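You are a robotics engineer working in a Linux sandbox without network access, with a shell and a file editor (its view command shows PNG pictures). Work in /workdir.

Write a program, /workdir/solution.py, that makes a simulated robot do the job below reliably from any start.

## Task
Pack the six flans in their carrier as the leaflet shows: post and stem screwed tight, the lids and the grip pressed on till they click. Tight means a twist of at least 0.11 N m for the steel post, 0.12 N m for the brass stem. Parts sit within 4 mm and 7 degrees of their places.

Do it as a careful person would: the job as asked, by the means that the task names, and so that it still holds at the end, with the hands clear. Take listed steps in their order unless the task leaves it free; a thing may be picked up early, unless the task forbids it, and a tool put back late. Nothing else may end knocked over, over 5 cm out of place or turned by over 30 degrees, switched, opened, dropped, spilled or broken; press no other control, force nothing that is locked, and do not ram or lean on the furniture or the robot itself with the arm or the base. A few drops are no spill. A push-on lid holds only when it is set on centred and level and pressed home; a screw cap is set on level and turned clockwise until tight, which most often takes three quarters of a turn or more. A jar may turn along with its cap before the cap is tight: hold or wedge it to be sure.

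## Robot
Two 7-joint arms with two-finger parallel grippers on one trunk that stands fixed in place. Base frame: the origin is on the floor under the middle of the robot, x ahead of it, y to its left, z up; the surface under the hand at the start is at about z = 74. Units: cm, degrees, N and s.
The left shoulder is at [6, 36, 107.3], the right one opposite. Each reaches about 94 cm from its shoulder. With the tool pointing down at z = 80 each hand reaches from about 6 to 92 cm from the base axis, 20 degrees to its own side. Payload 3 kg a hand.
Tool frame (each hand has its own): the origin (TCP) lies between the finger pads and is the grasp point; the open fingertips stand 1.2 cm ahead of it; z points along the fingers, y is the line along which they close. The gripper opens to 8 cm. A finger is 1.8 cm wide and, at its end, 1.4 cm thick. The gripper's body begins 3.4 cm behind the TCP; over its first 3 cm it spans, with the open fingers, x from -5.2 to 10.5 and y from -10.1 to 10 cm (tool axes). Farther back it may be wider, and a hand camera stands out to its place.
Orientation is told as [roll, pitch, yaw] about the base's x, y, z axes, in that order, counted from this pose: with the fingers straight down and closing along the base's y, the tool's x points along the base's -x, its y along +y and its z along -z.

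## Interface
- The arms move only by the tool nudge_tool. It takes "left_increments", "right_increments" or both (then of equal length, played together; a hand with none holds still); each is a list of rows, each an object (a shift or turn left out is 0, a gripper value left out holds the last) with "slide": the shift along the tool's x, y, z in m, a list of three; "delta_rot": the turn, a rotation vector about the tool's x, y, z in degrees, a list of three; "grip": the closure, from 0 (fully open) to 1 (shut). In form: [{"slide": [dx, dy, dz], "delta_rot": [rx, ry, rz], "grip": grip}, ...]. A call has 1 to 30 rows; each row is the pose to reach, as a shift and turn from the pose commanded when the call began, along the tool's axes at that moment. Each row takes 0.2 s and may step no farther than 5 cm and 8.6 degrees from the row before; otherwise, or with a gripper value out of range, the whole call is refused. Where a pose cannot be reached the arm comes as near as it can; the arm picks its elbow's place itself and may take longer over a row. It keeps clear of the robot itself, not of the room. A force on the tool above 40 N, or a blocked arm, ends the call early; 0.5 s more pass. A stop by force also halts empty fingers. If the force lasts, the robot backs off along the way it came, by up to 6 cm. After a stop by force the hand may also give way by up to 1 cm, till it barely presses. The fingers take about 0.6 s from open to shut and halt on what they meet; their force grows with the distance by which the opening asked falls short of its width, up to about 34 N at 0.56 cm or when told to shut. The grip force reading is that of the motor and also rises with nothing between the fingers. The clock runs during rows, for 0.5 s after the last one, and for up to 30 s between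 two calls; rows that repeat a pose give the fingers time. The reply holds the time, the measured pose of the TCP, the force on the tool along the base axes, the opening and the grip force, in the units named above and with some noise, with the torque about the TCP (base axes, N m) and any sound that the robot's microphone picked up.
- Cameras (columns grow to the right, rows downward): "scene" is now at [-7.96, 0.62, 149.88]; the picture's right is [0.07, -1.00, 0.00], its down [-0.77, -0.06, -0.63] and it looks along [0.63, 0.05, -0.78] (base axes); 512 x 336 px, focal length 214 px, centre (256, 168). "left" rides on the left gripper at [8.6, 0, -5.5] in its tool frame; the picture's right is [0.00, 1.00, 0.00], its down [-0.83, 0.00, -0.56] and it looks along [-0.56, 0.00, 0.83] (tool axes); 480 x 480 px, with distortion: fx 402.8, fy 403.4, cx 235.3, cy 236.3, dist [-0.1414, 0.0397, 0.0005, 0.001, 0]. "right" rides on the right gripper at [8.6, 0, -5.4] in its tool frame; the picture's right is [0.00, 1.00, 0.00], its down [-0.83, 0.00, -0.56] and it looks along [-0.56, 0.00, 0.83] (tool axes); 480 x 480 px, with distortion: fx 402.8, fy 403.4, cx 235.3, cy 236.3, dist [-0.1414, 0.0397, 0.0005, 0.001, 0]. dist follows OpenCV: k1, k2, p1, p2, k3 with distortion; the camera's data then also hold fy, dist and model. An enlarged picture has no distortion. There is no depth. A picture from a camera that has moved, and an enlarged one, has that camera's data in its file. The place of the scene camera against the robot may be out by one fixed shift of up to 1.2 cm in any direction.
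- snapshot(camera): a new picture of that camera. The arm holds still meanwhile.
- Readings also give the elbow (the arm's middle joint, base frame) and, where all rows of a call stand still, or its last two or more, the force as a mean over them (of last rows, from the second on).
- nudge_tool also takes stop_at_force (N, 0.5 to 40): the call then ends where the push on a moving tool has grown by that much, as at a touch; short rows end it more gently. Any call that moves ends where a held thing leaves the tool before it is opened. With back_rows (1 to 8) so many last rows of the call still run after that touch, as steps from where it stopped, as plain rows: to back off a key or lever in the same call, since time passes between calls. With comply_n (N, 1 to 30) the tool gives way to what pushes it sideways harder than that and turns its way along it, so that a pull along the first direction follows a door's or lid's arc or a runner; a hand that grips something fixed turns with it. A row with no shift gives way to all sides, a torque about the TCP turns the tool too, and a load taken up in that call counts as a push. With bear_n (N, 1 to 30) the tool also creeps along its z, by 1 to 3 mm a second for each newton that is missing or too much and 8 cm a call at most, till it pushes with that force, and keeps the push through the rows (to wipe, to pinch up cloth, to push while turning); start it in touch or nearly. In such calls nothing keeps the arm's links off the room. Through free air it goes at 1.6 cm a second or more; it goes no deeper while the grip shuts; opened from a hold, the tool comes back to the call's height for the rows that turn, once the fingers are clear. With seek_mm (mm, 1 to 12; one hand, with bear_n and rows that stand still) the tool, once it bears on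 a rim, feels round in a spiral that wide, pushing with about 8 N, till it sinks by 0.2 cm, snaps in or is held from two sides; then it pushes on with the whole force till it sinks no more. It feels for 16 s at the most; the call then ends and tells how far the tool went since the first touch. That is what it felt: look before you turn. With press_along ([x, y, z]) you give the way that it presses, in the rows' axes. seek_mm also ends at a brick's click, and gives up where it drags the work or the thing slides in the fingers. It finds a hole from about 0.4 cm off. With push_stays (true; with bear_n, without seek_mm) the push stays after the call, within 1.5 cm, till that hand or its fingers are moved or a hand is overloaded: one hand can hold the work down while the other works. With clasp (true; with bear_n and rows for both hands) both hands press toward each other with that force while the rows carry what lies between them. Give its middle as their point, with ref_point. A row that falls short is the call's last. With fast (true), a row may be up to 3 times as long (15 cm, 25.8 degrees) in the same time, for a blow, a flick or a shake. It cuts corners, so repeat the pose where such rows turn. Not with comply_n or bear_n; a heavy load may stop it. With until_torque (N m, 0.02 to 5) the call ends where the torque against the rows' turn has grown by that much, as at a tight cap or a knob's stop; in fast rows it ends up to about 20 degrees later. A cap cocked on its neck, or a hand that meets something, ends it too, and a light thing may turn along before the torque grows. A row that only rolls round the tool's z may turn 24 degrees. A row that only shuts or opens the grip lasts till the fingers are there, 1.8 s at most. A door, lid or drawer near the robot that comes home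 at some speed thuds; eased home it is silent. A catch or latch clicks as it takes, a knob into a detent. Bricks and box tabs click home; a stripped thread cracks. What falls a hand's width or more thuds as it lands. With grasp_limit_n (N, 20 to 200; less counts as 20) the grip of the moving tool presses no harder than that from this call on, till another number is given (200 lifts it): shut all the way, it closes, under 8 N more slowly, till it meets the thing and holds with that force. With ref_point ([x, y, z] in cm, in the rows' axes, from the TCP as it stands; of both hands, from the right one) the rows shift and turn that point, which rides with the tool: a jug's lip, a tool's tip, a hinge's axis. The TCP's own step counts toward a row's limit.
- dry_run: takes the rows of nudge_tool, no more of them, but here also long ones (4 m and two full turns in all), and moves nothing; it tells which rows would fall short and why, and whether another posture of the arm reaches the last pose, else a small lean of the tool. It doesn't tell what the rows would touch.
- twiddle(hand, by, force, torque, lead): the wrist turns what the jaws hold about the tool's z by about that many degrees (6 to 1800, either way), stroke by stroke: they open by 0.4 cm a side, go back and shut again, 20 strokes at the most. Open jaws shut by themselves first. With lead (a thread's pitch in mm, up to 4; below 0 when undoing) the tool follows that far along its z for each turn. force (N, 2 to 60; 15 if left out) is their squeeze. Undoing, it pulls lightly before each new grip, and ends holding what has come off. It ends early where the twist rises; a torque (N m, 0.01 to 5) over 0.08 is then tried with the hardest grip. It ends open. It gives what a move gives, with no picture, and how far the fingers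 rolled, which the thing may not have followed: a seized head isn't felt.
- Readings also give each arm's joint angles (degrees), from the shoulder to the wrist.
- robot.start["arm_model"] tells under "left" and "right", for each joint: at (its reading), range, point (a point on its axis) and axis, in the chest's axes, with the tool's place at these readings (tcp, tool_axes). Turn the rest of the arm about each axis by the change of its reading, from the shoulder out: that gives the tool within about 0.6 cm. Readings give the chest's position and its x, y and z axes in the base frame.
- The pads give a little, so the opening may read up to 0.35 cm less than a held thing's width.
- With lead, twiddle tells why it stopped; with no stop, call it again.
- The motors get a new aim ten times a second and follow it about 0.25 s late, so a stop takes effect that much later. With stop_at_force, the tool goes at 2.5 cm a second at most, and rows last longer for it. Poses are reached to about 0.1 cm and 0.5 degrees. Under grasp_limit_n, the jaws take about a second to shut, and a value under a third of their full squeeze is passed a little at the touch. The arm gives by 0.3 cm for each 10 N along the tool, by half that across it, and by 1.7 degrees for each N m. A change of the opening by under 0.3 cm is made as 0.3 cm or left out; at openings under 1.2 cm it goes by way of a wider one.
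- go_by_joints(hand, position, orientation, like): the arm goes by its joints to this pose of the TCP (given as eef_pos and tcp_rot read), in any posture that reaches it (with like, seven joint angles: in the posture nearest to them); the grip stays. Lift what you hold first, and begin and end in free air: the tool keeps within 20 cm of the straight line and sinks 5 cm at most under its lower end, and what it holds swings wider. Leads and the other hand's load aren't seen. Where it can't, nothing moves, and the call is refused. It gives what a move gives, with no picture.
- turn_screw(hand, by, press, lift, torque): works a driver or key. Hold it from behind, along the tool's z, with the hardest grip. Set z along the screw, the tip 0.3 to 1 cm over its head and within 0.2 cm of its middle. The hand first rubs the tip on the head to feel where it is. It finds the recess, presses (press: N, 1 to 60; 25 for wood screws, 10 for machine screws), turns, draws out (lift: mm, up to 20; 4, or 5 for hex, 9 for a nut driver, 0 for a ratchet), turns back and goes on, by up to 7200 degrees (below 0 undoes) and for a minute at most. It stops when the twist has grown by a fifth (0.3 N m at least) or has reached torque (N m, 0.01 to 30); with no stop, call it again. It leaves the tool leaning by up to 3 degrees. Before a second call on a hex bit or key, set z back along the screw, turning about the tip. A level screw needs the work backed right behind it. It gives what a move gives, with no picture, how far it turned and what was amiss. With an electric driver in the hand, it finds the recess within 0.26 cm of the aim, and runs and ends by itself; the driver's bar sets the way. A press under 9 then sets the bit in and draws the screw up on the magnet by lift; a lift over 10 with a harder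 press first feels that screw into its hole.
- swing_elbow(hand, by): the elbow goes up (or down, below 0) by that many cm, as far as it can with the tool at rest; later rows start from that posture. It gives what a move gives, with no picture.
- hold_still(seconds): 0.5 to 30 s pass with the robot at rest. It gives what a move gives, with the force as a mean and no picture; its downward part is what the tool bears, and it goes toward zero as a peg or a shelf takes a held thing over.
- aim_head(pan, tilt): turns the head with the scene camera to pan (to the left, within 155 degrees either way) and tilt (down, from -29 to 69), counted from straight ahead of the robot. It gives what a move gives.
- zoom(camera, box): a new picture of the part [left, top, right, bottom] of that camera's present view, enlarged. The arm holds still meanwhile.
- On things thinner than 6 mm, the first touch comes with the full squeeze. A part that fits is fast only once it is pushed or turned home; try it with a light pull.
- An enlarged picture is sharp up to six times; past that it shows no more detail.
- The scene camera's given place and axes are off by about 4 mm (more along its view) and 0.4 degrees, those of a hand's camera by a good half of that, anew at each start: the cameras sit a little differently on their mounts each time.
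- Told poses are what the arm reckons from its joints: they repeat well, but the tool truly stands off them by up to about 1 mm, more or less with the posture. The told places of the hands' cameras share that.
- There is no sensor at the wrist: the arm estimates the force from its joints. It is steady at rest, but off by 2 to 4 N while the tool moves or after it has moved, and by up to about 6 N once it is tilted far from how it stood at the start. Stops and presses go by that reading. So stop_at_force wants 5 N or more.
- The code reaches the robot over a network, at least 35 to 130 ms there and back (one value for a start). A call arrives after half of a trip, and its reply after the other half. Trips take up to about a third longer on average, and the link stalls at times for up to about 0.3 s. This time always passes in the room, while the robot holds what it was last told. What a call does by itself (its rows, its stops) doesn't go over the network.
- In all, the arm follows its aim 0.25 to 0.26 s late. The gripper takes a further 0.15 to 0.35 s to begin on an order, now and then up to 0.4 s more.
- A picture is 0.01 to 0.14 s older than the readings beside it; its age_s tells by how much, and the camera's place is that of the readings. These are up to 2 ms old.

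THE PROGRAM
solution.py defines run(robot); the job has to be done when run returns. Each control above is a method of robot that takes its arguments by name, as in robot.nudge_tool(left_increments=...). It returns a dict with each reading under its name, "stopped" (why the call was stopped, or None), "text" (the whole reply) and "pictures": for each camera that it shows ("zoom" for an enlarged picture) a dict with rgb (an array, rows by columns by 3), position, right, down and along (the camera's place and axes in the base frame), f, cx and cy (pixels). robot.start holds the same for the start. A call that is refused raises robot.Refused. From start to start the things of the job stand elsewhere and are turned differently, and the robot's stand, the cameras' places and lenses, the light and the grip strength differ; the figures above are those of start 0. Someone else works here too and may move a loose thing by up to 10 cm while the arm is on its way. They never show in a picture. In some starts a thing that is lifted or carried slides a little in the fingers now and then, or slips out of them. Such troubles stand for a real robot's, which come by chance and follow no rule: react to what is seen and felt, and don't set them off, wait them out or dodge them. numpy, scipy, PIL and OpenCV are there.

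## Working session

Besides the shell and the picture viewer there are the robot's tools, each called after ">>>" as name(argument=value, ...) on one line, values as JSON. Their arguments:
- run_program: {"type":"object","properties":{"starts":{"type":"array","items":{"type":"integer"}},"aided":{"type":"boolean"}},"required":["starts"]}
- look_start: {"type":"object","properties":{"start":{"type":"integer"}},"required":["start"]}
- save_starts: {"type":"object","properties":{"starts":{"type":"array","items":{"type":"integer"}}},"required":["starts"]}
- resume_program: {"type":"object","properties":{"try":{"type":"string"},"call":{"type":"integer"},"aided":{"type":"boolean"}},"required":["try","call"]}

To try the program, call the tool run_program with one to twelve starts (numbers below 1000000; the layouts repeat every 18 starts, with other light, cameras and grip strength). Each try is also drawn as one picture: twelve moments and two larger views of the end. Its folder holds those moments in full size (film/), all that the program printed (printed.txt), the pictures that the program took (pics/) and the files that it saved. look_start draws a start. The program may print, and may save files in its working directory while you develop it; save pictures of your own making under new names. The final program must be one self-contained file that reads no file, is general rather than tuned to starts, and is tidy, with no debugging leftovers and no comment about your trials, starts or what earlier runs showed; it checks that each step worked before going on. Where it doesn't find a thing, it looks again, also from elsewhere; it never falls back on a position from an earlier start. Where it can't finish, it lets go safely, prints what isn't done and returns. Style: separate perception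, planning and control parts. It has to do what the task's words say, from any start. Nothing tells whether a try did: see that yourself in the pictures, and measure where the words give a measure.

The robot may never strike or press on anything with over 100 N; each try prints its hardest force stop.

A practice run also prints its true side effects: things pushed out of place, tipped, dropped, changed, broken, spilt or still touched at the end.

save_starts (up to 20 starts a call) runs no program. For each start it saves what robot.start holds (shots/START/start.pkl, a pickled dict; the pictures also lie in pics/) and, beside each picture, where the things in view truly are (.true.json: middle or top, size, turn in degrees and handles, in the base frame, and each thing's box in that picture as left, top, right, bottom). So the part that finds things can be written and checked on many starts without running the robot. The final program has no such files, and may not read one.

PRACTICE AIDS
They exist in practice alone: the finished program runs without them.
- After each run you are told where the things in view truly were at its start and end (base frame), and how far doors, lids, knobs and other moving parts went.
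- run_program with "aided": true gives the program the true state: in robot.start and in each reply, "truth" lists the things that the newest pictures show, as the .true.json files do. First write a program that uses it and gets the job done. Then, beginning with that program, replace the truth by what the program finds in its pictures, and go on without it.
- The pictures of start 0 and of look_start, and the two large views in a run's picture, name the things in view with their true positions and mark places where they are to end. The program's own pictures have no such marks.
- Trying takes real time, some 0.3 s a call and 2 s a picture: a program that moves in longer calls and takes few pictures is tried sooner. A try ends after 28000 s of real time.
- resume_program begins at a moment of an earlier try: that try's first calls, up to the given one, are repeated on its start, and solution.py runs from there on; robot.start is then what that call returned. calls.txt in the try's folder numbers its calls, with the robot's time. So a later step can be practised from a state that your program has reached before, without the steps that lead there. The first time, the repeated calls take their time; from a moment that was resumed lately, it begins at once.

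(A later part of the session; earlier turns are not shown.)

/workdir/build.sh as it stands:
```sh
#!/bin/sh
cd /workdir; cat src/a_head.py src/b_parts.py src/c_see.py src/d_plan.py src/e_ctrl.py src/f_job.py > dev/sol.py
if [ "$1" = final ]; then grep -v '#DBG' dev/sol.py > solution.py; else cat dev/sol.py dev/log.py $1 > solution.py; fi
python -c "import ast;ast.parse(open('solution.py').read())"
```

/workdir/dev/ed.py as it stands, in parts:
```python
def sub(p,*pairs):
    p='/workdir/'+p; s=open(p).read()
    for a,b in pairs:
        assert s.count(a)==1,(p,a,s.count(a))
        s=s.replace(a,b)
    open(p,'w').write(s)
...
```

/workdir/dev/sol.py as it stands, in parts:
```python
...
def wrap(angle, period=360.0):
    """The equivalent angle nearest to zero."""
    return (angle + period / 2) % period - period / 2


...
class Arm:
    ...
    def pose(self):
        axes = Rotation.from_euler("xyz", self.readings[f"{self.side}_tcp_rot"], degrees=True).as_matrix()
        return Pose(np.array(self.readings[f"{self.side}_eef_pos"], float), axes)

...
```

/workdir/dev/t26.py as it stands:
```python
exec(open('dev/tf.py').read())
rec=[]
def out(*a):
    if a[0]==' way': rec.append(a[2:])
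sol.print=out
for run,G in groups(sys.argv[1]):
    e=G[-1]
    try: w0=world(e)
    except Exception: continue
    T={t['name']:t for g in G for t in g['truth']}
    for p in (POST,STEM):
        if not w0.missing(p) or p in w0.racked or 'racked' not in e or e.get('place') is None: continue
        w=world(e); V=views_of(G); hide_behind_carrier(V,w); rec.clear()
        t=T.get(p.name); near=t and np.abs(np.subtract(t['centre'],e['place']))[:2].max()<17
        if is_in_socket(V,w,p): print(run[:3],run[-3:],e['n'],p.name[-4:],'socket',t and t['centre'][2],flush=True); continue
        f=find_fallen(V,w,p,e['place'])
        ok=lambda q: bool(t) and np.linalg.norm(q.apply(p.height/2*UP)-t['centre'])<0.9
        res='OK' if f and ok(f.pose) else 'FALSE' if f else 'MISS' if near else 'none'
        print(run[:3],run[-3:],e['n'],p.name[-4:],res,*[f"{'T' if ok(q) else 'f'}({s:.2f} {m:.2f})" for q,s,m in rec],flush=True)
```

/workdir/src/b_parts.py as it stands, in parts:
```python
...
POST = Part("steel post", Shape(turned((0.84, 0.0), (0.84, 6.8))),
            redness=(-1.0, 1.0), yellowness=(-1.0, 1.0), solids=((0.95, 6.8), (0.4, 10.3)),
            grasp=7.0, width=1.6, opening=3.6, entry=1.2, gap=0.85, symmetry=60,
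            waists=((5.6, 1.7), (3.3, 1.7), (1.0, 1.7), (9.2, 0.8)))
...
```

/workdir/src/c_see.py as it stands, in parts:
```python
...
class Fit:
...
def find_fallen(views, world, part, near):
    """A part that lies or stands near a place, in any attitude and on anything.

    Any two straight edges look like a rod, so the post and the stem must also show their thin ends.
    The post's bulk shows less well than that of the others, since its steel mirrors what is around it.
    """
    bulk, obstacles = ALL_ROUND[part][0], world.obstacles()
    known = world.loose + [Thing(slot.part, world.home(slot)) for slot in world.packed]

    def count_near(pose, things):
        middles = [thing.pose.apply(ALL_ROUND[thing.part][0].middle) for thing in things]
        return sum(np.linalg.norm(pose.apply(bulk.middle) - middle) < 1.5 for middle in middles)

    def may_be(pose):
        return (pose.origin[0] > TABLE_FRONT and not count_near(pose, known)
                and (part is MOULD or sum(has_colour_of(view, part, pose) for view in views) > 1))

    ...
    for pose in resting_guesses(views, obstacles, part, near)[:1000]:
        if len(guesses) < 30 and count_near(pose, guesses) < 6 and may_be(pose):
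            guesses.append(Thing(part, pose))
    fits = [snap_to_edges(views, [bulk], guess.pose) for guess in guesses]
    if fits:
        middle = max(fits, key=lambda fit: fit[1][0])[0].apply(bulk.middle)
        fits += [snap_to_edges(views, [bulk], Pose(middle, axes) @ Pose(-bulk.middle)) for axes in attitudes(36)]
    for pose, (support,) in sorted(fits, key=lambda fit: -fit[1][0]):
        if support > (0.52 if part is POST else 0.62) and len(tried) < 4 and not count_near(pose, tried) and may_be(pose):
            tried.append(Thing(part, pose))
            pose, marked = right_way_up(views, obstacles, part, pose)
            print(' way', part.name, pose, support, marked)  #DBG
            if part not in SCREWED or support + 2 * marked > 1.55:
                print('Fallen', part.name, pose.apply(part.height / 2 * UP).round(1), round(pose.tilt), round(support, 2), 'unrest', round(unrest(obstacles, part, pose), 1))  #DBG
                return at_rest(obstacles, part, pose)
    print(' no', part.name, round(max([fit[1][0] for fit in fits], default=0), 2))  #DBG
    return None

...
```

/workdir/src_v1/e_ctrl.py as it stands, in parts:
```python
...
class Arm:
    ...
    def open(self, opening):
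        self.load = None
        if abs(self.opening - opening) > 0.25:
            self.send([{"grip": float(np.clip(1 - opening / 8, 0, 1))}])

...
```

```bash
cd /workdir && python - <<'E'
exec(open('dev/ed.py').read())
sub('src/c_see.py',
("""    The post's bulk shows less well than that of the others, since its steel mirrors what is around it.
""","""    An upright post shows less well than the others, since its steel mirrors the table.
"""),
("""        if support > (0.52 if part is POST else 0.62) and len(tried) < 4 and not count_near(pose, tried) and may_be(pose):
""","""        least = 0.52 if part is POST and abs(wrap(pose.tilt, 180)) < 15 else 0.62
        if support > least and len(tried) < 4 and not count_near(pose, tried) and may_be(pose):
"""))
E
./build.sh; cat dev/tf.py; ls -d runs/* | cut -c6-8 | uniq -c
```

```text
exec(open('/workdir/dev/tl.py').read())
def groups(pat):
    for run in sorted(sum((glob.glob('/workdir/runs/'+p) for p in pat.split()),[])):
        if not glob.glob(run+'/log.pkl'): continue
        run=run.split('/')[-1]; L=[e for e in log(run) if 'search' in e['stack']]
        for i in range(0,len(L)-3,4): yield run,L[i:i+4]
def views_of(G):
    V=[]
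    for e in G:
        v=view(e)
        for f in (-1,1): v.ignore(hand(e).apply(finger_points(8.0,f)))
        V.append(v)
    return V
def strays(G,within=13):
    """true things near the place that aren't standing or packed"""
    e=G[-1]; seen={}
    for g in G:
        for t in g['truth']: seen[(t['name'],tuple(np.round(np.array(t['centre'])/1.5)))]=t
    out=[]
    for t in seen.values():
        p=[p for n,p in PARTS.items() if n.split()[-1]==t['name'].split()[-1]]
        if p and apart(t['centre'],e['place'])<within and t['tilt']>4 and all(any(np.linalg.norm(np.subtract(t['centre'],q['centre']))<0.3 for q in g['truth']) for g in G[::3]) and not any(np.linalg.norm(np.subtract(t['centre'],q['centre']))<1 for _,q in out): out.append((p[0],t))
    return out
def crop(v,c,half,n=180,items=()):
    k=n/(2*half/v.pixel_size(c)); q=v.project(c)
    M=np.array([[k,0,n/2-k*q[0]],[0,k,n/2-k*q[1]]]); im=cv2.warpAffine(np.array(v.picture['rgb']),M,(n,n),flags=cv2.INTER_CUBIC)
    for shape,pose in items:
        for u in v.project(pose.apply(outline(v,shape,pose,30)[0]))@M[:,:2].T+M[:,2]: cv2.circle(im,(int(u[0]),int(u[1])),1,(0,255,0),-1)
    return im
      1 002
      1 003
      1 004
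      1 005
      1 006
      1 007
      1 008
      1 009
      3 010
     12 011
      3 012
     10 013
     12 014
      4 015
      4 016
      1 017
      6 018
      6 019
      6 020
      6 021
     12 022
      3 023
      1 024
      1 025
      1 026
      1 027
      1 028
     12 029
     12 030
     12 031
     12 032
      8 033
```

```bash
cd /workdir && (time timeout 560 python dev/t26.py '033_* 032_*' 2>&1 | tail -60)
```

```text
033 160 203 post OK T(0.64 0.48)
033 160 225 post OK T(0.73 0.52)
033 160 240 post OK T(0.78 0.52)
033 160 255 post MISS f(0.77 0.08)
033 160 264 post OK T(0.70 0.61)
033 160 279 post OK T(0.72 0.62)
033 160 294 post OK T(0.73 0.60)
033 160 309 post OK T(0.76 0.55)
033 161 171 post OK T(0.60 0.62)
033 161 185 post MISS
033 161 194 post FALSE f(0.64 0.48)
033 162 228 post OK T(0.80 0.58)
033 162 255 post OK T(0.75 0.77)
033 162 475 stem socket 78.1
033 163 177 post socket 79.6
033 163 433 stem OK T(0.83 0.43)
033 163 451 stem OK T(0.78 0.44)
033 163 460 stem MISS T(0.88 0.30)
033 163 469 stem none T(0.89 0.20)
033 163 478 stem OK T(0.85 0.38)
033 163 490 stem none
033 163 499 stem OK T(0.78 0.61)
033 163 518 stem OK T(0.78 0.55)
033 164 204 post OK T(0.73 0.57)
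033 164 228 post OK T(0.78 0.60)
033 164 249 post OK T(0.83 0.57)
033 164 270 post OK T(0.79 0.66)
033 164 298 post OK T(0.79 0.61)
033 164 318 post OK T(0.65 0.71)
033 164 536 stem OK T(0.75 0.61)
033 165 176 post socket 79.6
033 165 190 post socket 79.6
033 165 199 post socket 79.6
033 165 208 post socket 79.6
033 165 217 post socket 79.6
033 165 226 post none
033 165 235 post none
033 165 244 post none
033 165 253 post none
033 165 263 post none
033 165 272 post none
033 165 281 post none
033 165 291 post none
033 165 300 post none
033 165 309 post none
033 165 318 post none
033 165 327 post none
033 165 336 post none
real	9m20.015s
user	9m16.971s
sys	0m0.707s
```

```bash
cd /workdir && ./build.sh dev/inject2.py
```

```text
(no output)
```

>>> run_program(starts=[160,161,163,165,172,154,167,168], aided=true)

```text
start 160: the program ran to its end; ended at 1241 s after 559 calls; force stops 0; side effects: none; picture: runs/034_start160/film.png
truly, at the start (base frame, cm): flan carrier base middle [65.0, -5.0, 75.4], turned -90.0 degrees; upper flan tier middle [73.9, 14.9, 75.2], turned -93.0 degrees; filled flan mould middle [47.9, -7.2, 76.3], turned -81.0 degrees; filled flan mould middle [53.9, -19.7, 76.3], turned 118.0 degrees; filled flan mould middle [89.2, -38.1, 76.3], turned 7.0 degrees; filled flan mould middle [81.4, -37.5, 76.3], turned -4.0 degrees; filled flan mould middle [64.7, -28.0, 76.3], turned 44.0 degrees; filled flan mould middle [77.6, -49.8, 76.3], turned -58.0 degrees; steel post middle [81.8, -17.1, 79.6], turned -89.0 degrees; brass stem middle [81.9, -23.5, 78.1], turned -89.0 degrees; wooden grip middle [78.3, -9.1, 75.6], turned 107.0 degrees; white flan lid middle [49.7, 3.3, 75.1], turned 177.0 degrees; white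 flan lid middle [50.1, 35.8, 75.1], turned 13.0 degrees; white flan lid middle [52.6, 18.3, 75.1], turned -48.0 degrees; white flan lid middle [67.6, 33.0, 75.1], turned 13.0 degrees; white flan lid middle [88.9, 29.5, 75.1], turned 72.0 degrees
truly, at the end (base frame, cm): flan carrier base middle [65.3, -4.8, 75.4], turned -93.0 degrees; upper flan tier middle [65.3, -4.7, 83.6], turned -94.0 degrees; filled flan mould middle [62.6, 0.4, 77.5], turned -118.0 degrees; filled flan mould middle [62.3, -9.5, 77.5], turned 116.0 degrees; filled flan mould middle [62.8, 0.3, 85.1], turned 85.0 degrees; filled flan mould middle [62.2, -9.4, 85.1], turned 41.0 degrees; filled flan mould middle [70.9, -5.2, 85.1], turned -61.0 degrees; steel post middle [65.3, -4.8, 80.8], turned 90.0 degrees; brass stem middle [65.3, -4.8, 88.5], turned -124.0 degrees; wooden grip middle [65.3, -4.8, 92.6], turned 128.0 degrees; white flan lid middle [62.6, 0.4, 80.4], turned 130.0 degrees; white flan lid middle [70.9, -5.2, 88.0], turned 12.0 degrees; white flan lid middle [62.8, 0.3, 88.0], turned -51.0 degrees; white flan lid middle [62.2, -9.4, 88.0], turned 49.0 degrees; white flan lid middle [62.3, -9.5, 80.4], turned 145.0 degrees
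[50] DROP 0 flan mould [ 54. -20.  82.] r 18 -> ([55.4, -19.8, 76.3], 0)
[50] Setback: dropped.
[61] Fallen flan mould [ 55.4 -19.8  76.3] 5 0.77 unrest -0.2
[191] DROP 6 steel post [ 76. -13.  90.] r 14 -> ([79.4, -16.6, 76.9], 66)
[191] Setback: dropped.
[202] Fallen steel post [ 79.4 -16.4  77. ] 65 0.65 unrest 0.0
[208] Righting ((40, 5.6, 4.1, 23), 'right', array([ 79.5, -16.4,  78. , 173.9,  20. ]))
[227] Fallen steel post [ 42.1 -13.9  79.1] 1 0.77 unrest -0.1
[231] Unwind
[283] Seek upper tier -0.01
[400] Skew -1.7
[421] DROP 14 brass stem [ 68. -16.  96.] r 11 -> ([67.3, -18.5, 77.6], 0)
[421] Setback: dropped.
[432] Fallen brass stem [ 67.3 -18.3  77.5] 1 0.79 unrest -0.2
[433] Unwind
[474] DROP 15 wooden grip [ 51. -23.  86.] r 23 -> ([48.2, -28.4, 75.6], 180)
[474] Setback: dropped.
[485] Fallen wooden grip [ 48.2 -28.3  75.6] 179 0.94 unrest -0.0
[491] Righting ((135, 2.1, 5.949999999999999, 131), 'right', array([ 48.3, -28.7,  75.9, 105.5, -25. ]))
[502] Unwind
[512] Fallen wooden grip [ 42.7 -23.4  75.8] 74 0.89 unrest -0.1
[512] Righting ((13, 2.1, 5.949999999999999, 11), 'right', array([ 42.6, -23.9,  76. ,  79.7, -10. ]))
[523] Unwind
[533] Fallen wooden grip [ 38.7 -31.9  75.8] 5 0.91 unrest 0.0
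[556] The six flans are packed.
packed 16 cpu 128

start 161: the program ran to its end; ended at 1098 s after 407 calls; force stops 0; side effects: none; picture: runs/034_start161/film.png
truly, at the start (base frame, cm): flan carrier base middle [48.7, -10.2, 75.4], turned 174.0 degrees; upper flan tier middle [68.7, 11.8, 75.2], turned -88.0 degrees; filled flan mould middle [36.3, -37.1, 76.3], turned 174.0 degrees; filled flan mould middle [57.5, -39.8, 76.3], turned -68.0 degrees; filled flan mould middle [62.0, -49.2, 76.3], turned -12.0 degrees; filled flan mould middle [62.1, -30.8, 76.3], turned -111.0 degrees; filled flan mould middle [48.8, -50.5, 76.3], turned -154.0 degrees; filled flan mould middle [45.8, -26.7, 76.3], turned 112.0 degrees; steel post middle [76.8, -14.5, 79.6], turned -90.0 degrees; brass stem middle [76.8, -20.9, 78.1], turned -90.0 degrees; wooden grip middle [66.4, -11.6, 75.6], turned -97.0 degrees; white flan lid middle [41.8, 6.5, 75.1], turned -4.0 degrees; white flan lid middle [53.1, 9.1, 75.1], turned -94.0 degrees; white flan lid middle [44.5, 21.8, 75.1], turned -128.0 degrees; white flan lid middle [54.9, 30.8, 75.1], turned -155.0 degrees; white flan lid middle [66.6, 35.8, 75.1], turned -135.0 degrees
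truly, at the end (base frame, cm): flan carrier base middle [48.7, -10.2, 75.4], turned 174.0 degrees; upper flan tier middle [68.7, 11.8, 75.2], turned -88.0 degrees; filled flan mould middle [44.1, -6.9, 77.5], turned 158.0 degrees; filled flan mould middle [57.5, -39.8, 76.3], turned -68.0 degrees; filled flan mould middle [62.0, -49.2, 76.3], turned -12.0 degrees; filled flan mould middle [53.9, -7.8, 77.5], turned -107.0 degrees; filled flan mould middle [48.8, -50.5, 76.3], turned -154.0 degrees; filled flan mould middle [48.0, -15.8, 77.5], turned 115.0 degrees; steel post middle [77.0, -15.6, 80.4], turned -91.0 degrees; brass stem middle [76.8, -21.0, 78.1], turned -90.0 degrees; wooden grip middle [66.4, -11.6, 75.6], turned -97.0 degrees; white flan lid middle [44.1, -6.9, 80.4], turned 1.0 degrees; white flan lid middle [53.9, -7.8, 80.4], turned -90.0 degrees; white flan lid middle [44.5, 21.8, 75.1], turned -128.0 degrees; white flan lid middle [54.9, 30.8, 75.1], turned -155.0 degrees; white flan lid middle [66.6, 35.8, 75.1], turned -135.0 degrees
[158] DROP 6 steel post [ 77. -14.  89.] r 29 -> ([77.0, -15.6, 80.4], 13)
[158] Setback: dropped.
[183] Fallen steel post [ 80.8 -18.1  74.5] 89 0.67 unrest -0.4
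[183] Righting None
[183] Setback: no hand can get at the steel post.
[194] Unwind
[210] Fallen steel post [ 80.8 -17.9  74.5] 89 0.69 unrest -0.4
[210] Righting None
[210] Setback: no hand can get at the steel post.
[220] Fallen steel post [ 80.8 -18.4  74.3] 87 0.65 unrest -0.7
[226] Righting None
[226] Setback: no hand can get at the steel post.
[368] Unwind
[405] Giving up: no steel post is to be found on the table. Not done: steel post, upper tier, flan mould, flan mould, flan mould, lid, lid, lid, brass stem, wooden grip.
packed 6 cpu 323

start 163: the program ran to its end; ended at 1155 s after 560 calls; force stops 0; side effects: none; picture: runs/034_start163/film.png
truly, at the start (base frame, cm): flan carrier base middle [60.1, -5.9, 75.4], turned 4.0 degrees; upper flan tier middle [69.0, 21.5, 75.2], turned -90.0 degrees; filled flan mould middle [51.1, -24.4, 76.3], turned -70.0 degrees; filled flan mould middle [47.7, -35.6, 76.3], turned -5.0 degrees; filled flan mould middle [65.2, -20.4, 76.3], turned -84.0 degrees; filled flan mould middle [38.3, -13.7, 76.3], turned -101.0 degrees; filled flan mould middle [56.7, -34.1, 76.3], turned -118.0 degrees; filled flan mould middle [79.5, -41.2, 76.3], turned -57.0 degrees; steel post middle [74.1, -17.6, 79.6], turned -83.0 degrees; brass stem middle [74.9, -24.0, 78.1], turned -83.0 degrees; wooden grip middle [40.2, -3.4, 75.6], turned 81.0 degrees; white flan lid middle [38.4, 38.1, 75.1], turned 2.0 degrees; white flan lid middle [50.4, 15.4, 75.1], turned 67.0 degrees; white flan lid middle [71.1, 48.4, 75.1], turned -160.0 degrees; white flan lid middle [45.2, 28.0, 75.1], turned -22.0 degrees; white flan lid middle [83.2, 36.5, 75.1], turned -33.0 degrees
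truly, at the end (base frame, cm): flan carrier base middle [61.0, -6.1, 75.4], turned 18.0 degrees; upper flan tier middle [61.0, -6.1, 83.6], turned -98.0 degrees; filled flan mould middle [57.3, -10.3, 77.5], turned -49.0 degrees; filled flan mould middle [57.5, -10.6, 85.1], turned 6.0 degrees; filled flan mould middle [59.3, -0.7, 77.5], turned -82.0 degrees; filled flan mould middle [59.0, -0.9, 85.1], turned -29.0 degrees; filled flan mould middle [66.6, -7.0, 85.1], turned -83.0 degrees; steel post middle [61.0, -6.1, 80.8], turned -69.0 degrees; brass stem middle [61.0, -6.1, 88.5], turned -84.0 degrees; wooden grip middle [61.0, -6.1, 92.6], turned 82.0 degrees; white flan lid middle [57.3, -10.3, 80.4], turned 25.0 degrees; white flan lid middle [57.5, -10.6, 88.0], turned 75.0 degrees; white flan lid middle [59.3, -0.7, 80.4], turned -143.0 degrees; white flan lid middle [59.0, -0.9, 88.0], turned -10.0 degrees; white flan lid middle [66.6, -7.0, 88.0], turned -25.0 degrees
[149] Seek lid 0.05
[167] DROP 6 steel post [ 74. -18.  90.] r 18 -> ([74.1, -17.7, 79.6], 0)
[167] Setback: dropped.
[221] Setback: the upper tier slipped out of the fingers.
[232] Fallen upper tier [69.1 21.6 75.2] 0 0.96 unrest -0.1
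[303] DROP 10 flan mould [ 49. -11.  92.] r 12 -> ([55.5, -9.3, 84.9], 4)
[303] Setback: dropped.
[314] Fallen flan mould [ 45.7 -10.9  76.2] 3 0.83 unrest -0.2
[399] Skew 4.7
[408] Skew 2.3
[429] DROP 14 brass stem [ 62. -16.  95.] r 10 -> ([61.9, -19.4, 77.6], 0)
[429] Setback: dropped.
[440] Fallen brass stem [ 61.9 -19.4  77.5] 2 0.73 unrest -0.2
[463] Seek brass stem 2.01
[463] Setback: the brass stem doesn't find its seat.
[472] Unwind
[517] DROP 15 wooden grip [47. -4. 96.] r 14 -> ([43.9, -4.0, 75.6], 0)
[517] Setback: dropped.
[528] Fallen wooden grip [43.9 -4.  75.7] 3 0.88 unrest 0.0
[557] The six flans are packed.
packed 16 cpu 100

start 165: the program ran to its end; ended at 1958 s after 770 calls; force stops 0; side effects: none; picture: runs/034_start165/film.png
truly, at the start (base frame, cm): flan carrier base middle [54.6, -5.1, 75.4], turned -94.0 degrees; upper flan tier middle [69.7, 16.5, 75.2], turned -90.0 degrees; filled flan mould middle [69.9, -4.1, 76.3], turned 39.0 degrees; filled flan mould middle [40.5, -25.9, 76.3], turned -144.0 degrees; filled flan mould middle [68.4, -20.7, 76.3], turned -164.0 degrees; filled flan mould middle [78.1, -47.4, 76.3], turned 72.0 degrees; filled flan mould middle [88.9, -33.5, 76.3], turned -25.0 degrees; filled flan mould middle [57.0, -29.7, 76.3], turned -120.0 degrees; steel post middle [77.0, -20.3, 79.6], turned -91.0 degrees; brass stem middle [76.9, -26.7, 78.1], turned -91.0 degrees; wooden grip middle [74.3, -12.0, 75.6], turned 173.0 degrees; white flan lid middle [41.5, 13.2, 75.1], turned -51.0 degrees; white flan lid middle [48.1, 23.3, 75.1], turned -161.0 degrees; white flan lid middle [63.5, 32.7, 75.1], turned -149.0 degrees; white flan lid middle [41.6, 36.9, 75.1], turned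 -124.0 degrees; white flan lid middle [78.8, 37.4, 75.1], turned -148.0 degrees
truly, at the end (base frame, cm): flan carrier base middle [54.6, -5.1, 75.4], turned -94.0 degrees; upper flan tier middle [54.6, -5.1, 83.6], turned -94.0 degrees; filled flan mould middle [51.4, -9.8, 77.5], turned -148.0 degrees; filled flan mould middle [52.1, 0.0, 77.5], turned 143.0 degrees; filled flan mould middle [60.2, -5.5, 85.1], turned 128.0 degrees; filled flan mould middle [52.1, 0.2, 85.1], turned 42.0 degrees; filled flan mould middle [51.5, -9.7, 85.1], turned -123.0 degrees; steel post middle [54.6, -5.1, 80.8], turned -33.0 degrees; brass stem middle [64.8, -5.6, 74.8], turned -18.0 degrees; wooden grip middle [74.3, -12.0, 75.6], turned 173.0 degrees; white flan lid middle [52.1, 0.2, 88.0], turned -54.0 degrees; white flan lid middle [51.5, -9.7, 88.0], turned -155.0 degrees; white flan lid middle [60.2, -5.5, 88.0], turned -154.0 degrees; white flan lid middle [52.1, 0.0, 80.4], turned -123.0 degrees; white flan lid middle [51.4, -9.8, 80.4], turned 98.0 degrees
[24] Unwind
[162] DROP 6 steel post [ 74. -18.  90.] r 23 -> ([68.6, -20.0, 74.8], 90)
[162] Setback: dropped.
[173] Fallen steel post [ 68.8 -20.   74.9] 90 0.75 unrest 0.0
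[179] Righting ((31, 5.6, 4.1, 21), 'right', array([ 68.4, -19.7,  75.8, -45.8,  -5. ]))
[198] Fallen steel post [ 54.  -41.   79.1] 0 0.79 unrest -0.1
[268] Setback: the flan mould slipped out of the fingers.
[279] Fallen flan mould [ 58.3 -21.9  76.7] 82 0.83 unrest 0.0
[285] Righting ((39, 3.6, 8.0, 31), 'right', array([ 57.6, -20.8,  76.8, -56.9,  25. ]))
[303] Fallen flan mould [ 50.  -32.9  76.1] 2 0.83 unrest -0.2
[402] Skew -3.1
[423] DROP 14 brass stem [ 58. -15.  95.] r 10 -> ([63.2, -12.1, 74.8], 90)
[423] Setback: dropped.
[434] Fallen brass stem [ 63.2 -12.1  75. ] 92 0.94 unrest 0.0
[441] Righting None
[441] Shove 335 right [ 61.6 -17.4  76.  -17.2  45. ] [1.2 3.8 0. ]
[455] Fallen brass stem [64.2 -8.8 75. ] 92 0.89 unrest 0.0
[455] Righting None
[455] Setback: no hand can get at the brass stem.
[465] Fallen brass stem [64.2 -8.9 74.9] 87 0.84 unrest -0.1
[472] Righting None
[472] Setback: no hand can get at the brass stem.
[539] Fallen brass stem [64.3 -9.2 75.2] 77 0.68 unrest -0.5
[539] Righting None
[539] Shove 667 right [ 64.  -14.7  75.9  -3.8  30. ] [0.3 4.  0. ]
[554] Fallen brass stem [64.8 -5.7 75.2] 94 0.71 unrest 0.0
[554] Righting None
[554] Setback: no hand can get at the brass stem.
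[564] Fallen brass stem [64.9 -5.7 74.9] 88 0.81 unrest -0.1
[571] Righting None
[571] Setback: no hand can get at the brass stem.
[595] Unwind
[649] Unwind
[662] Fallen brass stem [64.9 -5.6 75.6] 103 0.69 unrest 0.1
[662] Righting None
[662] Setback: no hand can get at the brass stem.
[672] Fallen brass stem [64.9 -5.8 74.9] 88 0.83 unrest -0.1
[679] Righting None
[679] Setback: no hand can get at the brass stem.
[721] Unwind
[767] Fallen brass stem [65.  -5.7 75.1] 94 0.7 unrest 0.0
[767] Righting None
[767] Setback: no hand can get at the brass stem.
[767] Giving up: the brass stem isn't in its place after 8 attempts. Not done: brass stem, wooden grip.
packed 14 cpu 417

start 172: the program ran to its end; ended at 1192 s after 542 calls; force stops 0; side effects: none; picture: runs/034_start172/film.png
truly, at the start (base frame, cm): flan carrier base middle [44.1, 9.0, 75.4], turned -33.0 degrees; upper flan tier middle [69.5, 22.8, 75.2], turned -87.0 degrees; filled flan mould middle [63.6, -25.4, 76.3], turned 63.0 degrees; filled flan mould middle [58.5, -35.5, 76.3], turned 13.0 degrees; filled flan mould middle [62.9, -45.2, 76.3], turned 48.0 degrees; filled flan mould middle [47.4, -35.2, 76.3], turned 109.0 degrees; filled flan mould middle [65.5, -8.8, 76.3], turned -39.0 degrees; filled flan mould middle [39.9, -13.3, 76.3], turned -25.0 degrees; steel post middle [76.1, -13.1, 79.6], turned -84.0 degrees; brass stem middle [76.7, -19.5, 78.1], turned -84.0 degrees; wooden grip middle [67.6, -16.2, 75.6], turned -177.0 degrees; white flan lid middle [52.0, 47.5, 75.1], turned -13.0 degrees; white flan lid middle [53.7, 30.6, 75.1], turned -69.0 degrees; white flan lid middle [37.3, 29.6, 75.1], turned 16.0 degrees; white flan lid middle [63.3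, 46.4, 75.1], turned 110.0 degrees; white flan lid middle [86.4, 31.6, 75.1], turned 68.0 degrees
truly, at the end (base frame, cm): flan carrier base middle [44.1, 8.9, 75.4], turned -33.0 degrees; upper flan tier middle [44.0, 9.0, 83.6], turned -34.0 degrees; filled flan mould middle [46.6, 3.9, 77.5], turned 99.0 degrees; filled flan mould middle [47.2, 13.6, 85.1], turned 11.0 degrees; filled flan mould middle [46.5, 3.9, 85.1], turned 74.0 degrees; filled flan mould middle [38.4, 9.5, 85.1], turned 74.0 degrees; filled flan mould middle [38.5, 9.2, 77.5], turned 42.0 degrees; brass stem middle [44.1, 8.9, 88.5], turned -79.0 degrees; wooden grip middle [44.1, 8.9, 92.6], turned -108.0 degrees; white flan lid middle [38.4, 9.5, 88.0], turned -9.0 degrees; white flan lid middle [47.2, 13.6, 88.0], turned -62.0 degrees; white flan lid middle [38.5, 9.2, 80.4], turned 12.0 degrees; white flan lid middle [46.5, 3.9, 88.0], turned 62.0 degrees; white flan lid middle [46.6, 3.9, 80.4], turned 109.0 degrees
[24] Unwind
[162] DROP 6 steel post [54.  2. 90.] r 12 -> ([55.1, 1.3, 79.1], 0)
[162] Setback: dropped.
[175] Fallen steel post [55.3  1.3 79.1] 1 0.61 unrest -0.0
[213] Setback: the upper tier slipped out of the fingers.
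[224] Fallen upper tier [69.7 22.7 75.4] 1 0.85 unrest 0.0
[279] Resight
[298] Setback: the flan mould slipped out of the fingers.
[309] Fallen flan mould [ 58.  -33.5  76.3] 7 0.79 unrest -0.3
[410] DROP 14 brass stem [53.  1. 96.] r 12 -> ([54.7, -0.7, 77.6], 0)
[410] Setback: dropped.
[423] Fallen brass stem [54.7 -0.7 77.5] 1 0.76 unrest -0.1
[464] DROP 15 wooden grip [52.  1. 96.] r 11 -> ([52.7, -0.4, 75.6], 0)
[464] Setback: dropped.
[476] Fallen wooden grip [53.  -0.2 75.6] 158 0.88 unrest -0.2
[482] Righting ((200, 2.1, 5.949999999999999, 133), 'right', array([53.8, -0.1, 76. ,  2.9, 45. ]))
[500] Fallen wooden grip [59.7 -6.6 75.9] 91 0.89 unrest 0.1
[500] Righting ((19, 2.1, 5.949999999999999, 18), 'right', array([ 59.2,  -7.1,  76.3,  48.6, -25. ]))
[519] Fallen wooden grip [ 51.  -14.1  75.8] 2 0.96 unrest 0.1
[539] The six flans are packed.
packed 16 cpu 138

start 154: the program ran to its end; ended at 1128 s after 525 calls; force stops 0; side effects: none; picture: runs/034_start154/film.png
truly, at the start (base frame, cm): flan carrier base middle [44.1, 9.0, 75.4], turned -33.0 degrees; upper flan tier middle [69.5, 22.8, 75.2], turned -87.0 degrees; filled flan mould middle [63.6, -25.4, 76.3], turned 63.0 degrees; filled flan mould middle [58.5, -35.5, 76.3], turned 13.0 degrees; filled flan mould middle [62.9, -45.2, 76.3], turned 48.0 degrees; filled flan mould middle [47.4, -35.2, 76.3], turned 109.0 degrees; filled flan mould middle [65.5, -8.8, 76.3], turned -39.0 degrees; filled flan mould middle [39.9, -13.3, 76.3], turned -25.0 degrees; steel post middle [76.1, -13.1, 79.6], turned -84.0 degrees; brass stem middle [76.7, -19.5, 78.1], turned -84.0 degrees; wooden grip middle [67.6, -16.2, 75.6], turned -177.0 degrees; white flan lid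 middle [52.0, 47.5, 75.1], turned -13.0 degrees; white flan lid middle [53.7, 30.6, 75.1], turned -69.0 degrees; white flan lid middle [37.3, 29.6, 75.1], turned 16.0 degrees; white flan lid middle [63.3, 46.4, 75.1], turned 110.0 degrees; white flan lid middle [86.4, 31.6, 75.1], turned 68.0 degrees
truly, at the end (base frame, cm): flan carrier base middle [44.4, 8.8, 75.4], turned -36.0 degrees; upper flan tier middle [44.4, 8.8, 83.6], turned -38.0 degrees; filled flan mould middle [46.6, 3.6, 77.5], turned 86.0 degrees; filled flan mould middle [47.9, 13.2, 85.1], turned 6.0 degrees; filled flan mould middle [46.5, 3.6, 85.1], turned 69.0 degrees; filled flan mould middle [38.8, 9.5, 85.1], turned 75.0 degrees; filled flan mould middle [38.8, 9.4, 77.5], turned 39.0 degrees; brass stem middle [44.4, 8.8, 88.5], turned 6.0 degrees; wooden grip middle [44.4, 8.7, 92.6], turned -117.0 degrees; white flan lid middle [38.8, 9.5, 88.0], turned -29.0 degrees; white flan lid middle [47.9, 13.2, 88.0], turned -76.0 degrees; white flan lid middle [38.8, 9.4, 80.4], turned 9.0 degrees; white flan lid middle [46.5, 3.6, 88.0], turned 49.0 degrees; white flan lid middle [46.6, 3.6, 80.4], turned 105.0 degrees
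[24] Unwind
[162] DROP 6 steel post [54.  2. 90.] r 12 -> ([55.8, 1.1, 79.1], 0)
[162] Setback: dropped.
[175] Fallen steel post [55.8  1.1 79.1] 0 0.8 unrest -0.1
[233] Resight
[312] Seek lid 0.17
[337] Skew 7.6
[346] Skew 1.7
[367] DROP 14 brass stem [ 74. -17.  96.] r 39 -> ([75.6, -17.0, 76.8], 90)
[367] Setback: dropped.
[378] Fallen brass stem [ 75.6 -16.9  77. ] 93 0.89 unrest 0.0
[384] Righting ((49, 5.0, 4.1, 21), 'right', array([ 75.1, -15.4,  77.8, -73.6, -20. ]))
[406] Fallen brass stem [ 59.8 -32.3  77.5] 0 0.83 unrest -0.1
[422] Seek brass stem 0.47
[440] Slide 1.51
[440] Setback: the wooden grip slid in the fingers.
[464] DROP 15 wooden grip [52.  1. 96.] r 11 -> ([52.4, 0.1, 75.6], 0)
[464] Setback: dropped.
[477] Fallen wooden grip [52.4  0.1 75.7] 14 0.92 unrest -0.2
[483] Righting ((42, 2.1, 5.949999999999999, 34), 'right', array([ 52.9,  -0.2,  77. , -23.6,  50. ]))
[500] Fallen wooden grip [ 50.6 -14.8  75.8] 2 0.95 unrest 0.1
[522] The six flans are packed.
packed 16 cpu 102

start 167: the program ran to its end; ended at 1435 s after 518 calls; force stops 0; side effects: none; picture: runs/034_start167/film.png
truly, at the start (base frame, cm): flan carrier base middle [69.7, 6.2, 75.4], turned -92.0 degrees; upper flan tier middle [74.0, 26.5, 75.2], turned -90.0 degrees; filled flan mould middle [60.1, -9.5, 76.3], turned 2.0 degrees; filled flan mould middle [72.2, -24.8, 76.3], turned 90.0 degrees; filled flan mould middle [59.6, -19.8, 76.3], turned 174.0 degrees; filled flan mould middle [48.0, -14.8, 76.3], turned -99.0 degrees; filled flan mould middle [46.7, -33.5, 76.3], turned 117.0 degrees; filled flan mould middle [67.9, -37.3, 76.3], turned 144.0 degrees; steel post middle [78.6, -7.5, 79.6], turned -85.0 degrees; brass stem middle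 [79.2, -13.9, 78.1], turned -85.0 degrees; wooden grip middle [86.8, -16.2, 75.6], turned 170.0 degrees; white flan lid middle [51.2, 21.1, 75.1], turned -167.0 degrees; white flan lid middle [52.4, 40.4, 75.1], turned -1.0 degrees; white flan lid middle [41.1, 30.7, 75.1], turned 154.0 degrees; white flan lid middle [50.9, 51.2, 75.1], turned 176.0 degrees; white flan lid middle [61.0, 42.6, 75.1], turned -7.0 degrees
truly, at the end (base frame, cm): flan carrier base middle [69.7, 6.2, 75.4], turned -92.0 degrees; upper flan tier middle [74.0, 26.5, 75.2], turned -90.0 degrees; filled flan mould middle [66.7, 1.4, 77.5], turned 1.0 degrees; filled flan mould middle [75.5, 6.0, 77.5], turned 85.0 degrees; filled flan mould middle [59.6, -19.8, 76.3], turned 174.0 degrees; filled flan mould middle [67.1, 11.2, 77.5], turned -79.0 degrees; filled flan mould middle [46.7, -33.5, 76.3], turned 117.0 degrees; filled flan mould middle [67.9, -37.3, 76.3], turned 144.0 degrees; steel post middle [78.9, 1.1, 74.8], turned 151.0 degrees; brass stem middle [79.2, -13.9, 78.1], turned -85.0 degrees; wooden grip middle [86.8, -16.2, 75.6], turned 170.0 degrees; white flan lid middle [51.2, 21.1, 75.1], turned -167.0 degrees; white flan lid middle [67.1, 11.2, 80.4], turned -3.0 degrees; white flan lid middle [41.1, 30.7, 75.1], turned 154.0 degrees; white flan lid middle [50.9, 51.2, 75.1], turned 176.0 degrees; white flan lid middle [75.5, 6.0, 80.4], turned -3.0 degrees
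[161] DROP 6 steel post [77. -5. 89.] r 13 -> ([78.9, 1.1, 74.8], 90)
[161] Setback: dropped.
[172] Fallen steel post [79.   0.9 75.5] 89 0.73 unrest 0.5
[179] Righting None
[179] Setback: no hand can get at the steel post.
[273] Fallen steel post [78.9  1.1 74.9] 89 0.78 unrest 0.0
[273] Righting None
[273] Setback: no hand can get at the steel post.
[283] Fallen steel post [78.9  1.  75.1] 94 0.79 unrest 0.1
[289] Righting None
[289] Setback: no hand can get at the steel post.
[313] Unwind
[367] Unwind
[389] Fallen steel post [78.9  1.1 75. ] 89 0.78 unrest 0.0
[389] Righting None
[389] Setback: no hand can get at the steel post.
[399] Fallen steel post [78.9  1.1 75.1] 94 0.78 unrest 0.1
[405] Righting None
[405] Setback: no hand can get at the steel post.
[453] Unwind
[502] Fallen steel post [78.9  1.1 75. ] 89 0.82 unrest 0.0
[502] Righting None
[502] Setback: no hand can get at the steel post.
[512] Fallen steel post [78.9  1.  75.1] 95 0.82 unrest 0.1
[518] Righting None
[518] Setback: no hand can get at the steel post.
[518] Giving up: the steel post isn't in its place after 8 attempts. Not done: steel post, upper tier, flan mould, flan mould, flan mould, lid, lid, lid, brass stem, wooden grip.
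packed 6 cpu 455

start 168: the program ran to its end; ended at 1319 s after 571 calls; force stops 0; side effects: none; picture: runs/034_start168/film.png
truly, at the start (base frame, cm): flan carrier base middle [60.0, -10.0, 75.4], turned -90.0 degrees; upper flan tier middle [69.4, 12.2, 75.2], turned -91.0 degrees; filled flan mould middle [40.9, -20.2, 76.3], turned 13.0 degrees; filled flan mould middle [54.2, -37.7, 76.3], turned 20.0 degrees; filled flan mould middle [40.3, -41.4, 76.3], turned -93.0 degrees; filled flan mould middle [44.9, -10.7, 76.3], turned 74.0 degrees; filled flan mould middle [62.5, -27.5, 76.3], turned -152.0 degrees; filled flan mould middle [73.4, -53.4, 76.3], turned -91.0 degrees; steel post middle [76.0, -21.8, 79.6], turned -95.0 degrees; brass stem middle [75.4, -28.1, 78.1], turned -95.0 degrees; wooden grip middle [77.3, -10.9, 75.6], turned -13.0 degrees; white flan lid middle [45.3, 6.1, 75.1], turned -151.0 degrees; white flan lid middle [39.8, 31.0, 75.1], turned -134.0 degrees; white flan lid middle [51.7, 22.4, 75.1], turned 74.0 degrees; white flan lid middle [54.6, 38.8, 75.1], turned -120.0 degrees; white flan lid middle [85.7, 31.2, 75.1], turned 176.0 degrees
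truly, at the end (base frame, cm): flan carrier base middle [60.0, -10.1, 75.4], turned -92.0 degrees; upper flan tier middle [60.1, -10.0, 83.6], turned -92.0 degrees; filled flan mould middle [57.3, -5.1, 77.5], turned 6.0 degrees; filled flan mould middle [57.5, -4.9, 85.1], turned 75.0 degrees; filled flan mould middle [57.1, -14.7, 85.1], turned -95.0 degrees; filled flan mould middle [57.1, -14.9, 77.5], turned 73.0 degrees; filled flan mould middle [65.6, -10.2, 85.1], turned -94.0 degrees; steel post middle [60.0, -10.1, 80.8], turned -120.0 degrees; brass stem middle [60.0, -10.1, 88.5], turned -99.0 degrees; wooden grip middle [60.0, -10.1, 92.6], turned -19.0 degrees; white flan lid middle [57.3, -5.1, 80.4], turned 171.0 degrees; white flan lid middle [57.5, -4.9, 88.0], turned -133.0 degrees; white flan lid middle [57.1, -14.7, 88.0], turned 71.0 degrees; white flan lid middle [65.6, -10.2, 88.0], turned -120.0 degrees; white flan lid middle [57.1, -14.9, 80.4], turned 64.0 degrees
[83] DROP 2 flan mould [ 41. -17.  82.] r 21 -> ([41.1, -20.3, 76.3], 0)
[83] Setback: dropped.
[94] Fallen flan mould [ 40.9 -20.3  76.3] 6 0.77 unrest -0.2
[192] DROP 6 steel post [ 70. -17.  90.] r 12 -> ([66.4, -21.0, 74.8], 90)
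[192] Setback: dropped.
[203] Fallen steel post [ 66.4 -21.1  75.3] 93 0.74 unrest 0.3
[209] Righting None
[209] Shove 229 right [ 70.7 -15.8  75.9 -39.3  15. ] [-5.7 -7.   0. ]
[224] Fallen steel post [ 66.  -24.6  75.3] 94 0.68 unrest 0.2
[224] Righting ((325, 3.3, 4.1, 119), 'right', array([ 67.6, -23.6,  76.1,  31.5,   5. ]))
[224] Shove 227 right [ 69.2 -18.6  75.9 -28.5  15. ] [-2.9 -5.3  0. ]
[239] Fallen steel post [ 65.9 -26.7  75.3] 93 0.71 unrest 0.2
[239] Righting ((33, 5.6, 4.1, 21), 'right', array([ 65.3, -27. ,  75.9,  27.3, -10. ]))
[257] Fallen steel post [ 35.5 -20.6  79.1] 1 0.7 unrest -0.1
[361] DROP 10 flan mould [ 49. -29.  91.] r 22 -> ([57.4, -15.0, 85.0], 4)
[361] Setback: dropped.
[371] Fallen flan mould [ 49.2 -32.9  76.4] 6 0.73 unrest -0.1
[457] Skew -1.7
[478] DROP 14 brass stem [ 62. -24.  96.] r 14 -> ([63.2, -23.6, 77.6], 0)
[478] Setback: dropped.
[489] Fallen brass stem [ 63.2 -23.6  77.5] 2 0.68 unrest -0.2
[529] DROP 15 wooden grip [ 56. -24.  96.] r 15 -> ([58.5, -26.6, 75.6], 0)
[529] Setback: dropped.
[540] Fallen wooden grip [ 58.5 -26.7  75.7] 11 0.86 unrest -0.1
[562] Seek wooden grip 0.16
[568] The six flans are packed.
packed 16 cpu 150
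```

```bash
cd /workdir && cat dev/log.py dev/tl.py dev/tr.sh && ls runs/034_start163
```

```text
# ---- development wrapper
import builtins, traceback, pickle as _pk, time as _time
_run = run; _QUIET = False
class _Spy:
    def __init__(s, robot):
        s._r = robot; s.start = robot.start; s.Refused = robot.Refused; s.n = 0; s.f = open('trace.txt', 'w'); s.log = []
        s.T = robot.start.get('truth'); s.read = dict(robot.start); s.t = 0; s.rel = None; s.H = list(s.T or [])
    def __getattr__(s, name):
        fn = getattr(s._r, name)
        def call(**kw):
            r = fn(**kw); s.n += 1; s.read.update(r)
            side = kw.get('hand') or ('left' if 'left_increments' in kw else 'right' if 'right_increments' in kw else None)
            rows = kw.get(f'{side}_increments')
            opts = {k: (np.round(v, 2).tolist() if isinstance(v, list) else v) for k, v in kw.items() if 'increments' not in k and k != 'hand'}
            line = f"{s.n} t{s.read['time']} {name.replace('nudge_tool','n')} {opts or ''}"
            if side:
                g = lambda k: s.read[f'{side}_{k}']
                line += f" {side[0].upper()} {len(rows) if rows else ''}{'g' if rows and 'grip' in rows[0] else ''} p{g('eef_pos')} r{g('tcp_rot')} F{g('wrist_force')} w{g('gripper_width')}"
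                extra = [l[:170] for l in r['text'].split('\n') if l.strip() and not l.startswith(('time', 'left_', 'right_', 'chest', 'head ', 'left joints', 'right joints'))]
                if extra: line += ' | ' + ' | '.join(extra)
            T = r.get('truth'); ev = ''
            if T and s.T:
                held = None
                if side and s.read[f'{side}_grasp_force'] > 8:
                    H = Pose(np.array(g('eef_pos')), Rotation.from_euler('xyz', g('tcp_rot'), degrees=True).as_matrix())
                    t = min(T, key=lambda t: np.linalg.norm(H.apply([0, 0, -1.3]) - t['centre']))
                    rel = H.inverse().apply(t['centre'])
                    if np.linalg.norm(rel) < 4.5:
                        held = t; line += f" HELD {t['name'].split()[-1]} {rel.round(2)} tilt{t['tilt']}"
                        now = np.r_[rel, abs(t['tilt'] - H.tilt) / 10]
                        if s.rel is not None and np.abs(now - s.rel).max() > 0.22: ev += f" SLID {t['name']} {s.rel.round(2)} -> {now.round(2)}"
                        s.rel = now
                if side and held is None: s.rel = None
                for t in T:
                    same = [np.linalg.norm(np.subtract(t['centre'], o['centre'])) for o in s.H if o['name'] == t['name']]
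                    if not same or min(same) > 0.05: s.H.append(t)
                    if t is not held and same and 0.7 < min(same) < 12 and (side or 0) and 'lid' not in t['name'] or t is not held and same and 0.7 < min(same) < 12 and side: ev += f" MOVED {t['name']} by>={min(same):.1f} to {t['centre']} yaw{t['yaw']} tilt{t['tilt']}"
                s.T = T
            s.f.write(line + ev + '\n'); s.f.flush()
            if ev and not _QUIET: builtins.print(f"[{s.n} t{s.read['time']}]" + ev)
            if r.get('pictures'):
                job = _jobs[-1]
                s.log.append(dict(n=s.n, name=name, camera=kw.get('camera'), truth=T, pic=list(r['pictures'].values())[0], cor={k: v.copy() for k, v in job.scout.cameras.corrections.items()},
                    read={k: v for k, v in s.read.items() if k.startswith(('left_', 'right_'))}, stack=[f.name for f in traceback.extract_stack()[-7:-1]],
                    packed=[SLOTS.index(x) for x in job.world.packed], poses={k: (getattr(job.world, k).origin, getattr(job.world, k).axes) for k in ('leaflet', 'holder', 'base', 'tier') if getattr(job.world, k)},
                    loose=[(t.part.name, t.pose.origin, t.pose.axes, t.fallen) for t in job.world.loose], racked=[p.name for p in job.world.racked], place=_place[0],
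                    load=job.arm.load and (job.arm.load.part.name, job.arm.load.hold.origin, job.arm.load.hold.axes), side=job.arm.side))
            return r
        return call
_jobs = []; _place = [None]; _cv = choose_viewpoints
def choose_viewpoints(world, place): _place[0] = np.array(place); return _cv(world, place)
_init = Packer.__init__
def _init2(self, robot): _jobs.append(self); _init(self, robot)
Packer.__init__ = _init2
def run(robot):
    global print
    np.set_printoptions(suppress=True, precision=2, linewidth=200)
    spy = _Spy(robot)
    def print(*a):
        text = ' '.join(map(str, a)); spy.f.write('## ' + text + '\n'); spy.f.flush()
        if text[:1].isupper(): builtins.print(f'[{spy.n}]', text)
    try: _run(spy)
    except Exception: builtins.print(traceback.format_exc()[-900:])
    builtins.print('packed', len(_jobs[-1].world.packed), 'cpu', round(_time.process_time()))
    _pk.dump(spy.log, open('log.pkl', 'wb')); _pk.dump(spy.T, open('end.pkl', 'wb'))
import sys,glob,pickle,time; sys.path.insert(0,'/workdir/dev')
import sol
from sol import *
import vis
np.set_printoptions(suppress=True,precision=2,linewidth=200)
PARTS={p.name:p for p in (MOULD,LID,POST,TIER,STEM,GRIP)}
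def log(run): return pickle.load(open(f'/workdir/runs/{run}/log.pkl','rb'))
def view(e): return View(e['pic'],e['cor'][e['camera']])
def world(e): return World(**{k:Pose(*v) for k,v in e['poses'].items()},loose=[Thing(PARTS[n],Pose(o,a),*f) for n,o,a,*f in e['loose']],racked=[PARTS[n] for n in e.get('racked',[])],packed=[SLOTS[i] for i in e['packed']])
def hand(e,side=None):
    side=side or e['side']; r=e['read']; return Pose(np.array(r[side+'_eef_pos']),Rotation.from_euler('xyz',r[side+'_tcp_rot'],degrees=True).as_matrix())
def draw(v,items=(),text='',k=1):
    im=cv2.resize(np.array(v.picture['rgb']),None,fx=k,fy=k,interpolation=cv2.INTER_CUBIC)
    for shape,pose in items:
        for q in (v.project(pose.apply(outline(v,shape,pose,50)[0]))+.5)*k: cv2.circle(im,(int(q[0]),int(q[1])),1,(0,255,0),-1)
    cv2.putText(im,str(text),(3,14),0,0.5,(255,255,0)); return im
#!/bin/sh
# run from to
awk -v a=$2 -v b=$3 '$1!="##"{n=$1} n>=a && n<=b' /workdir/runs/$1/trace.txt | sed -e "s/snapshot {'camera': //" -e 's/; the commanded pose[^A-Z|]*//' -e 's/the force on the tool changed by as much as was asked/FORCE/' -e "s/'stop_at_force': /saf/" -e "s/'grasp_limit_n': /lim/" -e 's/ (left hand)//;s/ (right hand)//' -e 's/, /,/g' -e 's/  */ /g' -e 's/ SLID.*//' | cut -c1-${4:-210}
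calls.txt
end.pkl
film
film.png
log.pkl
pics
printed.txt
solution.py
trace.txt
```

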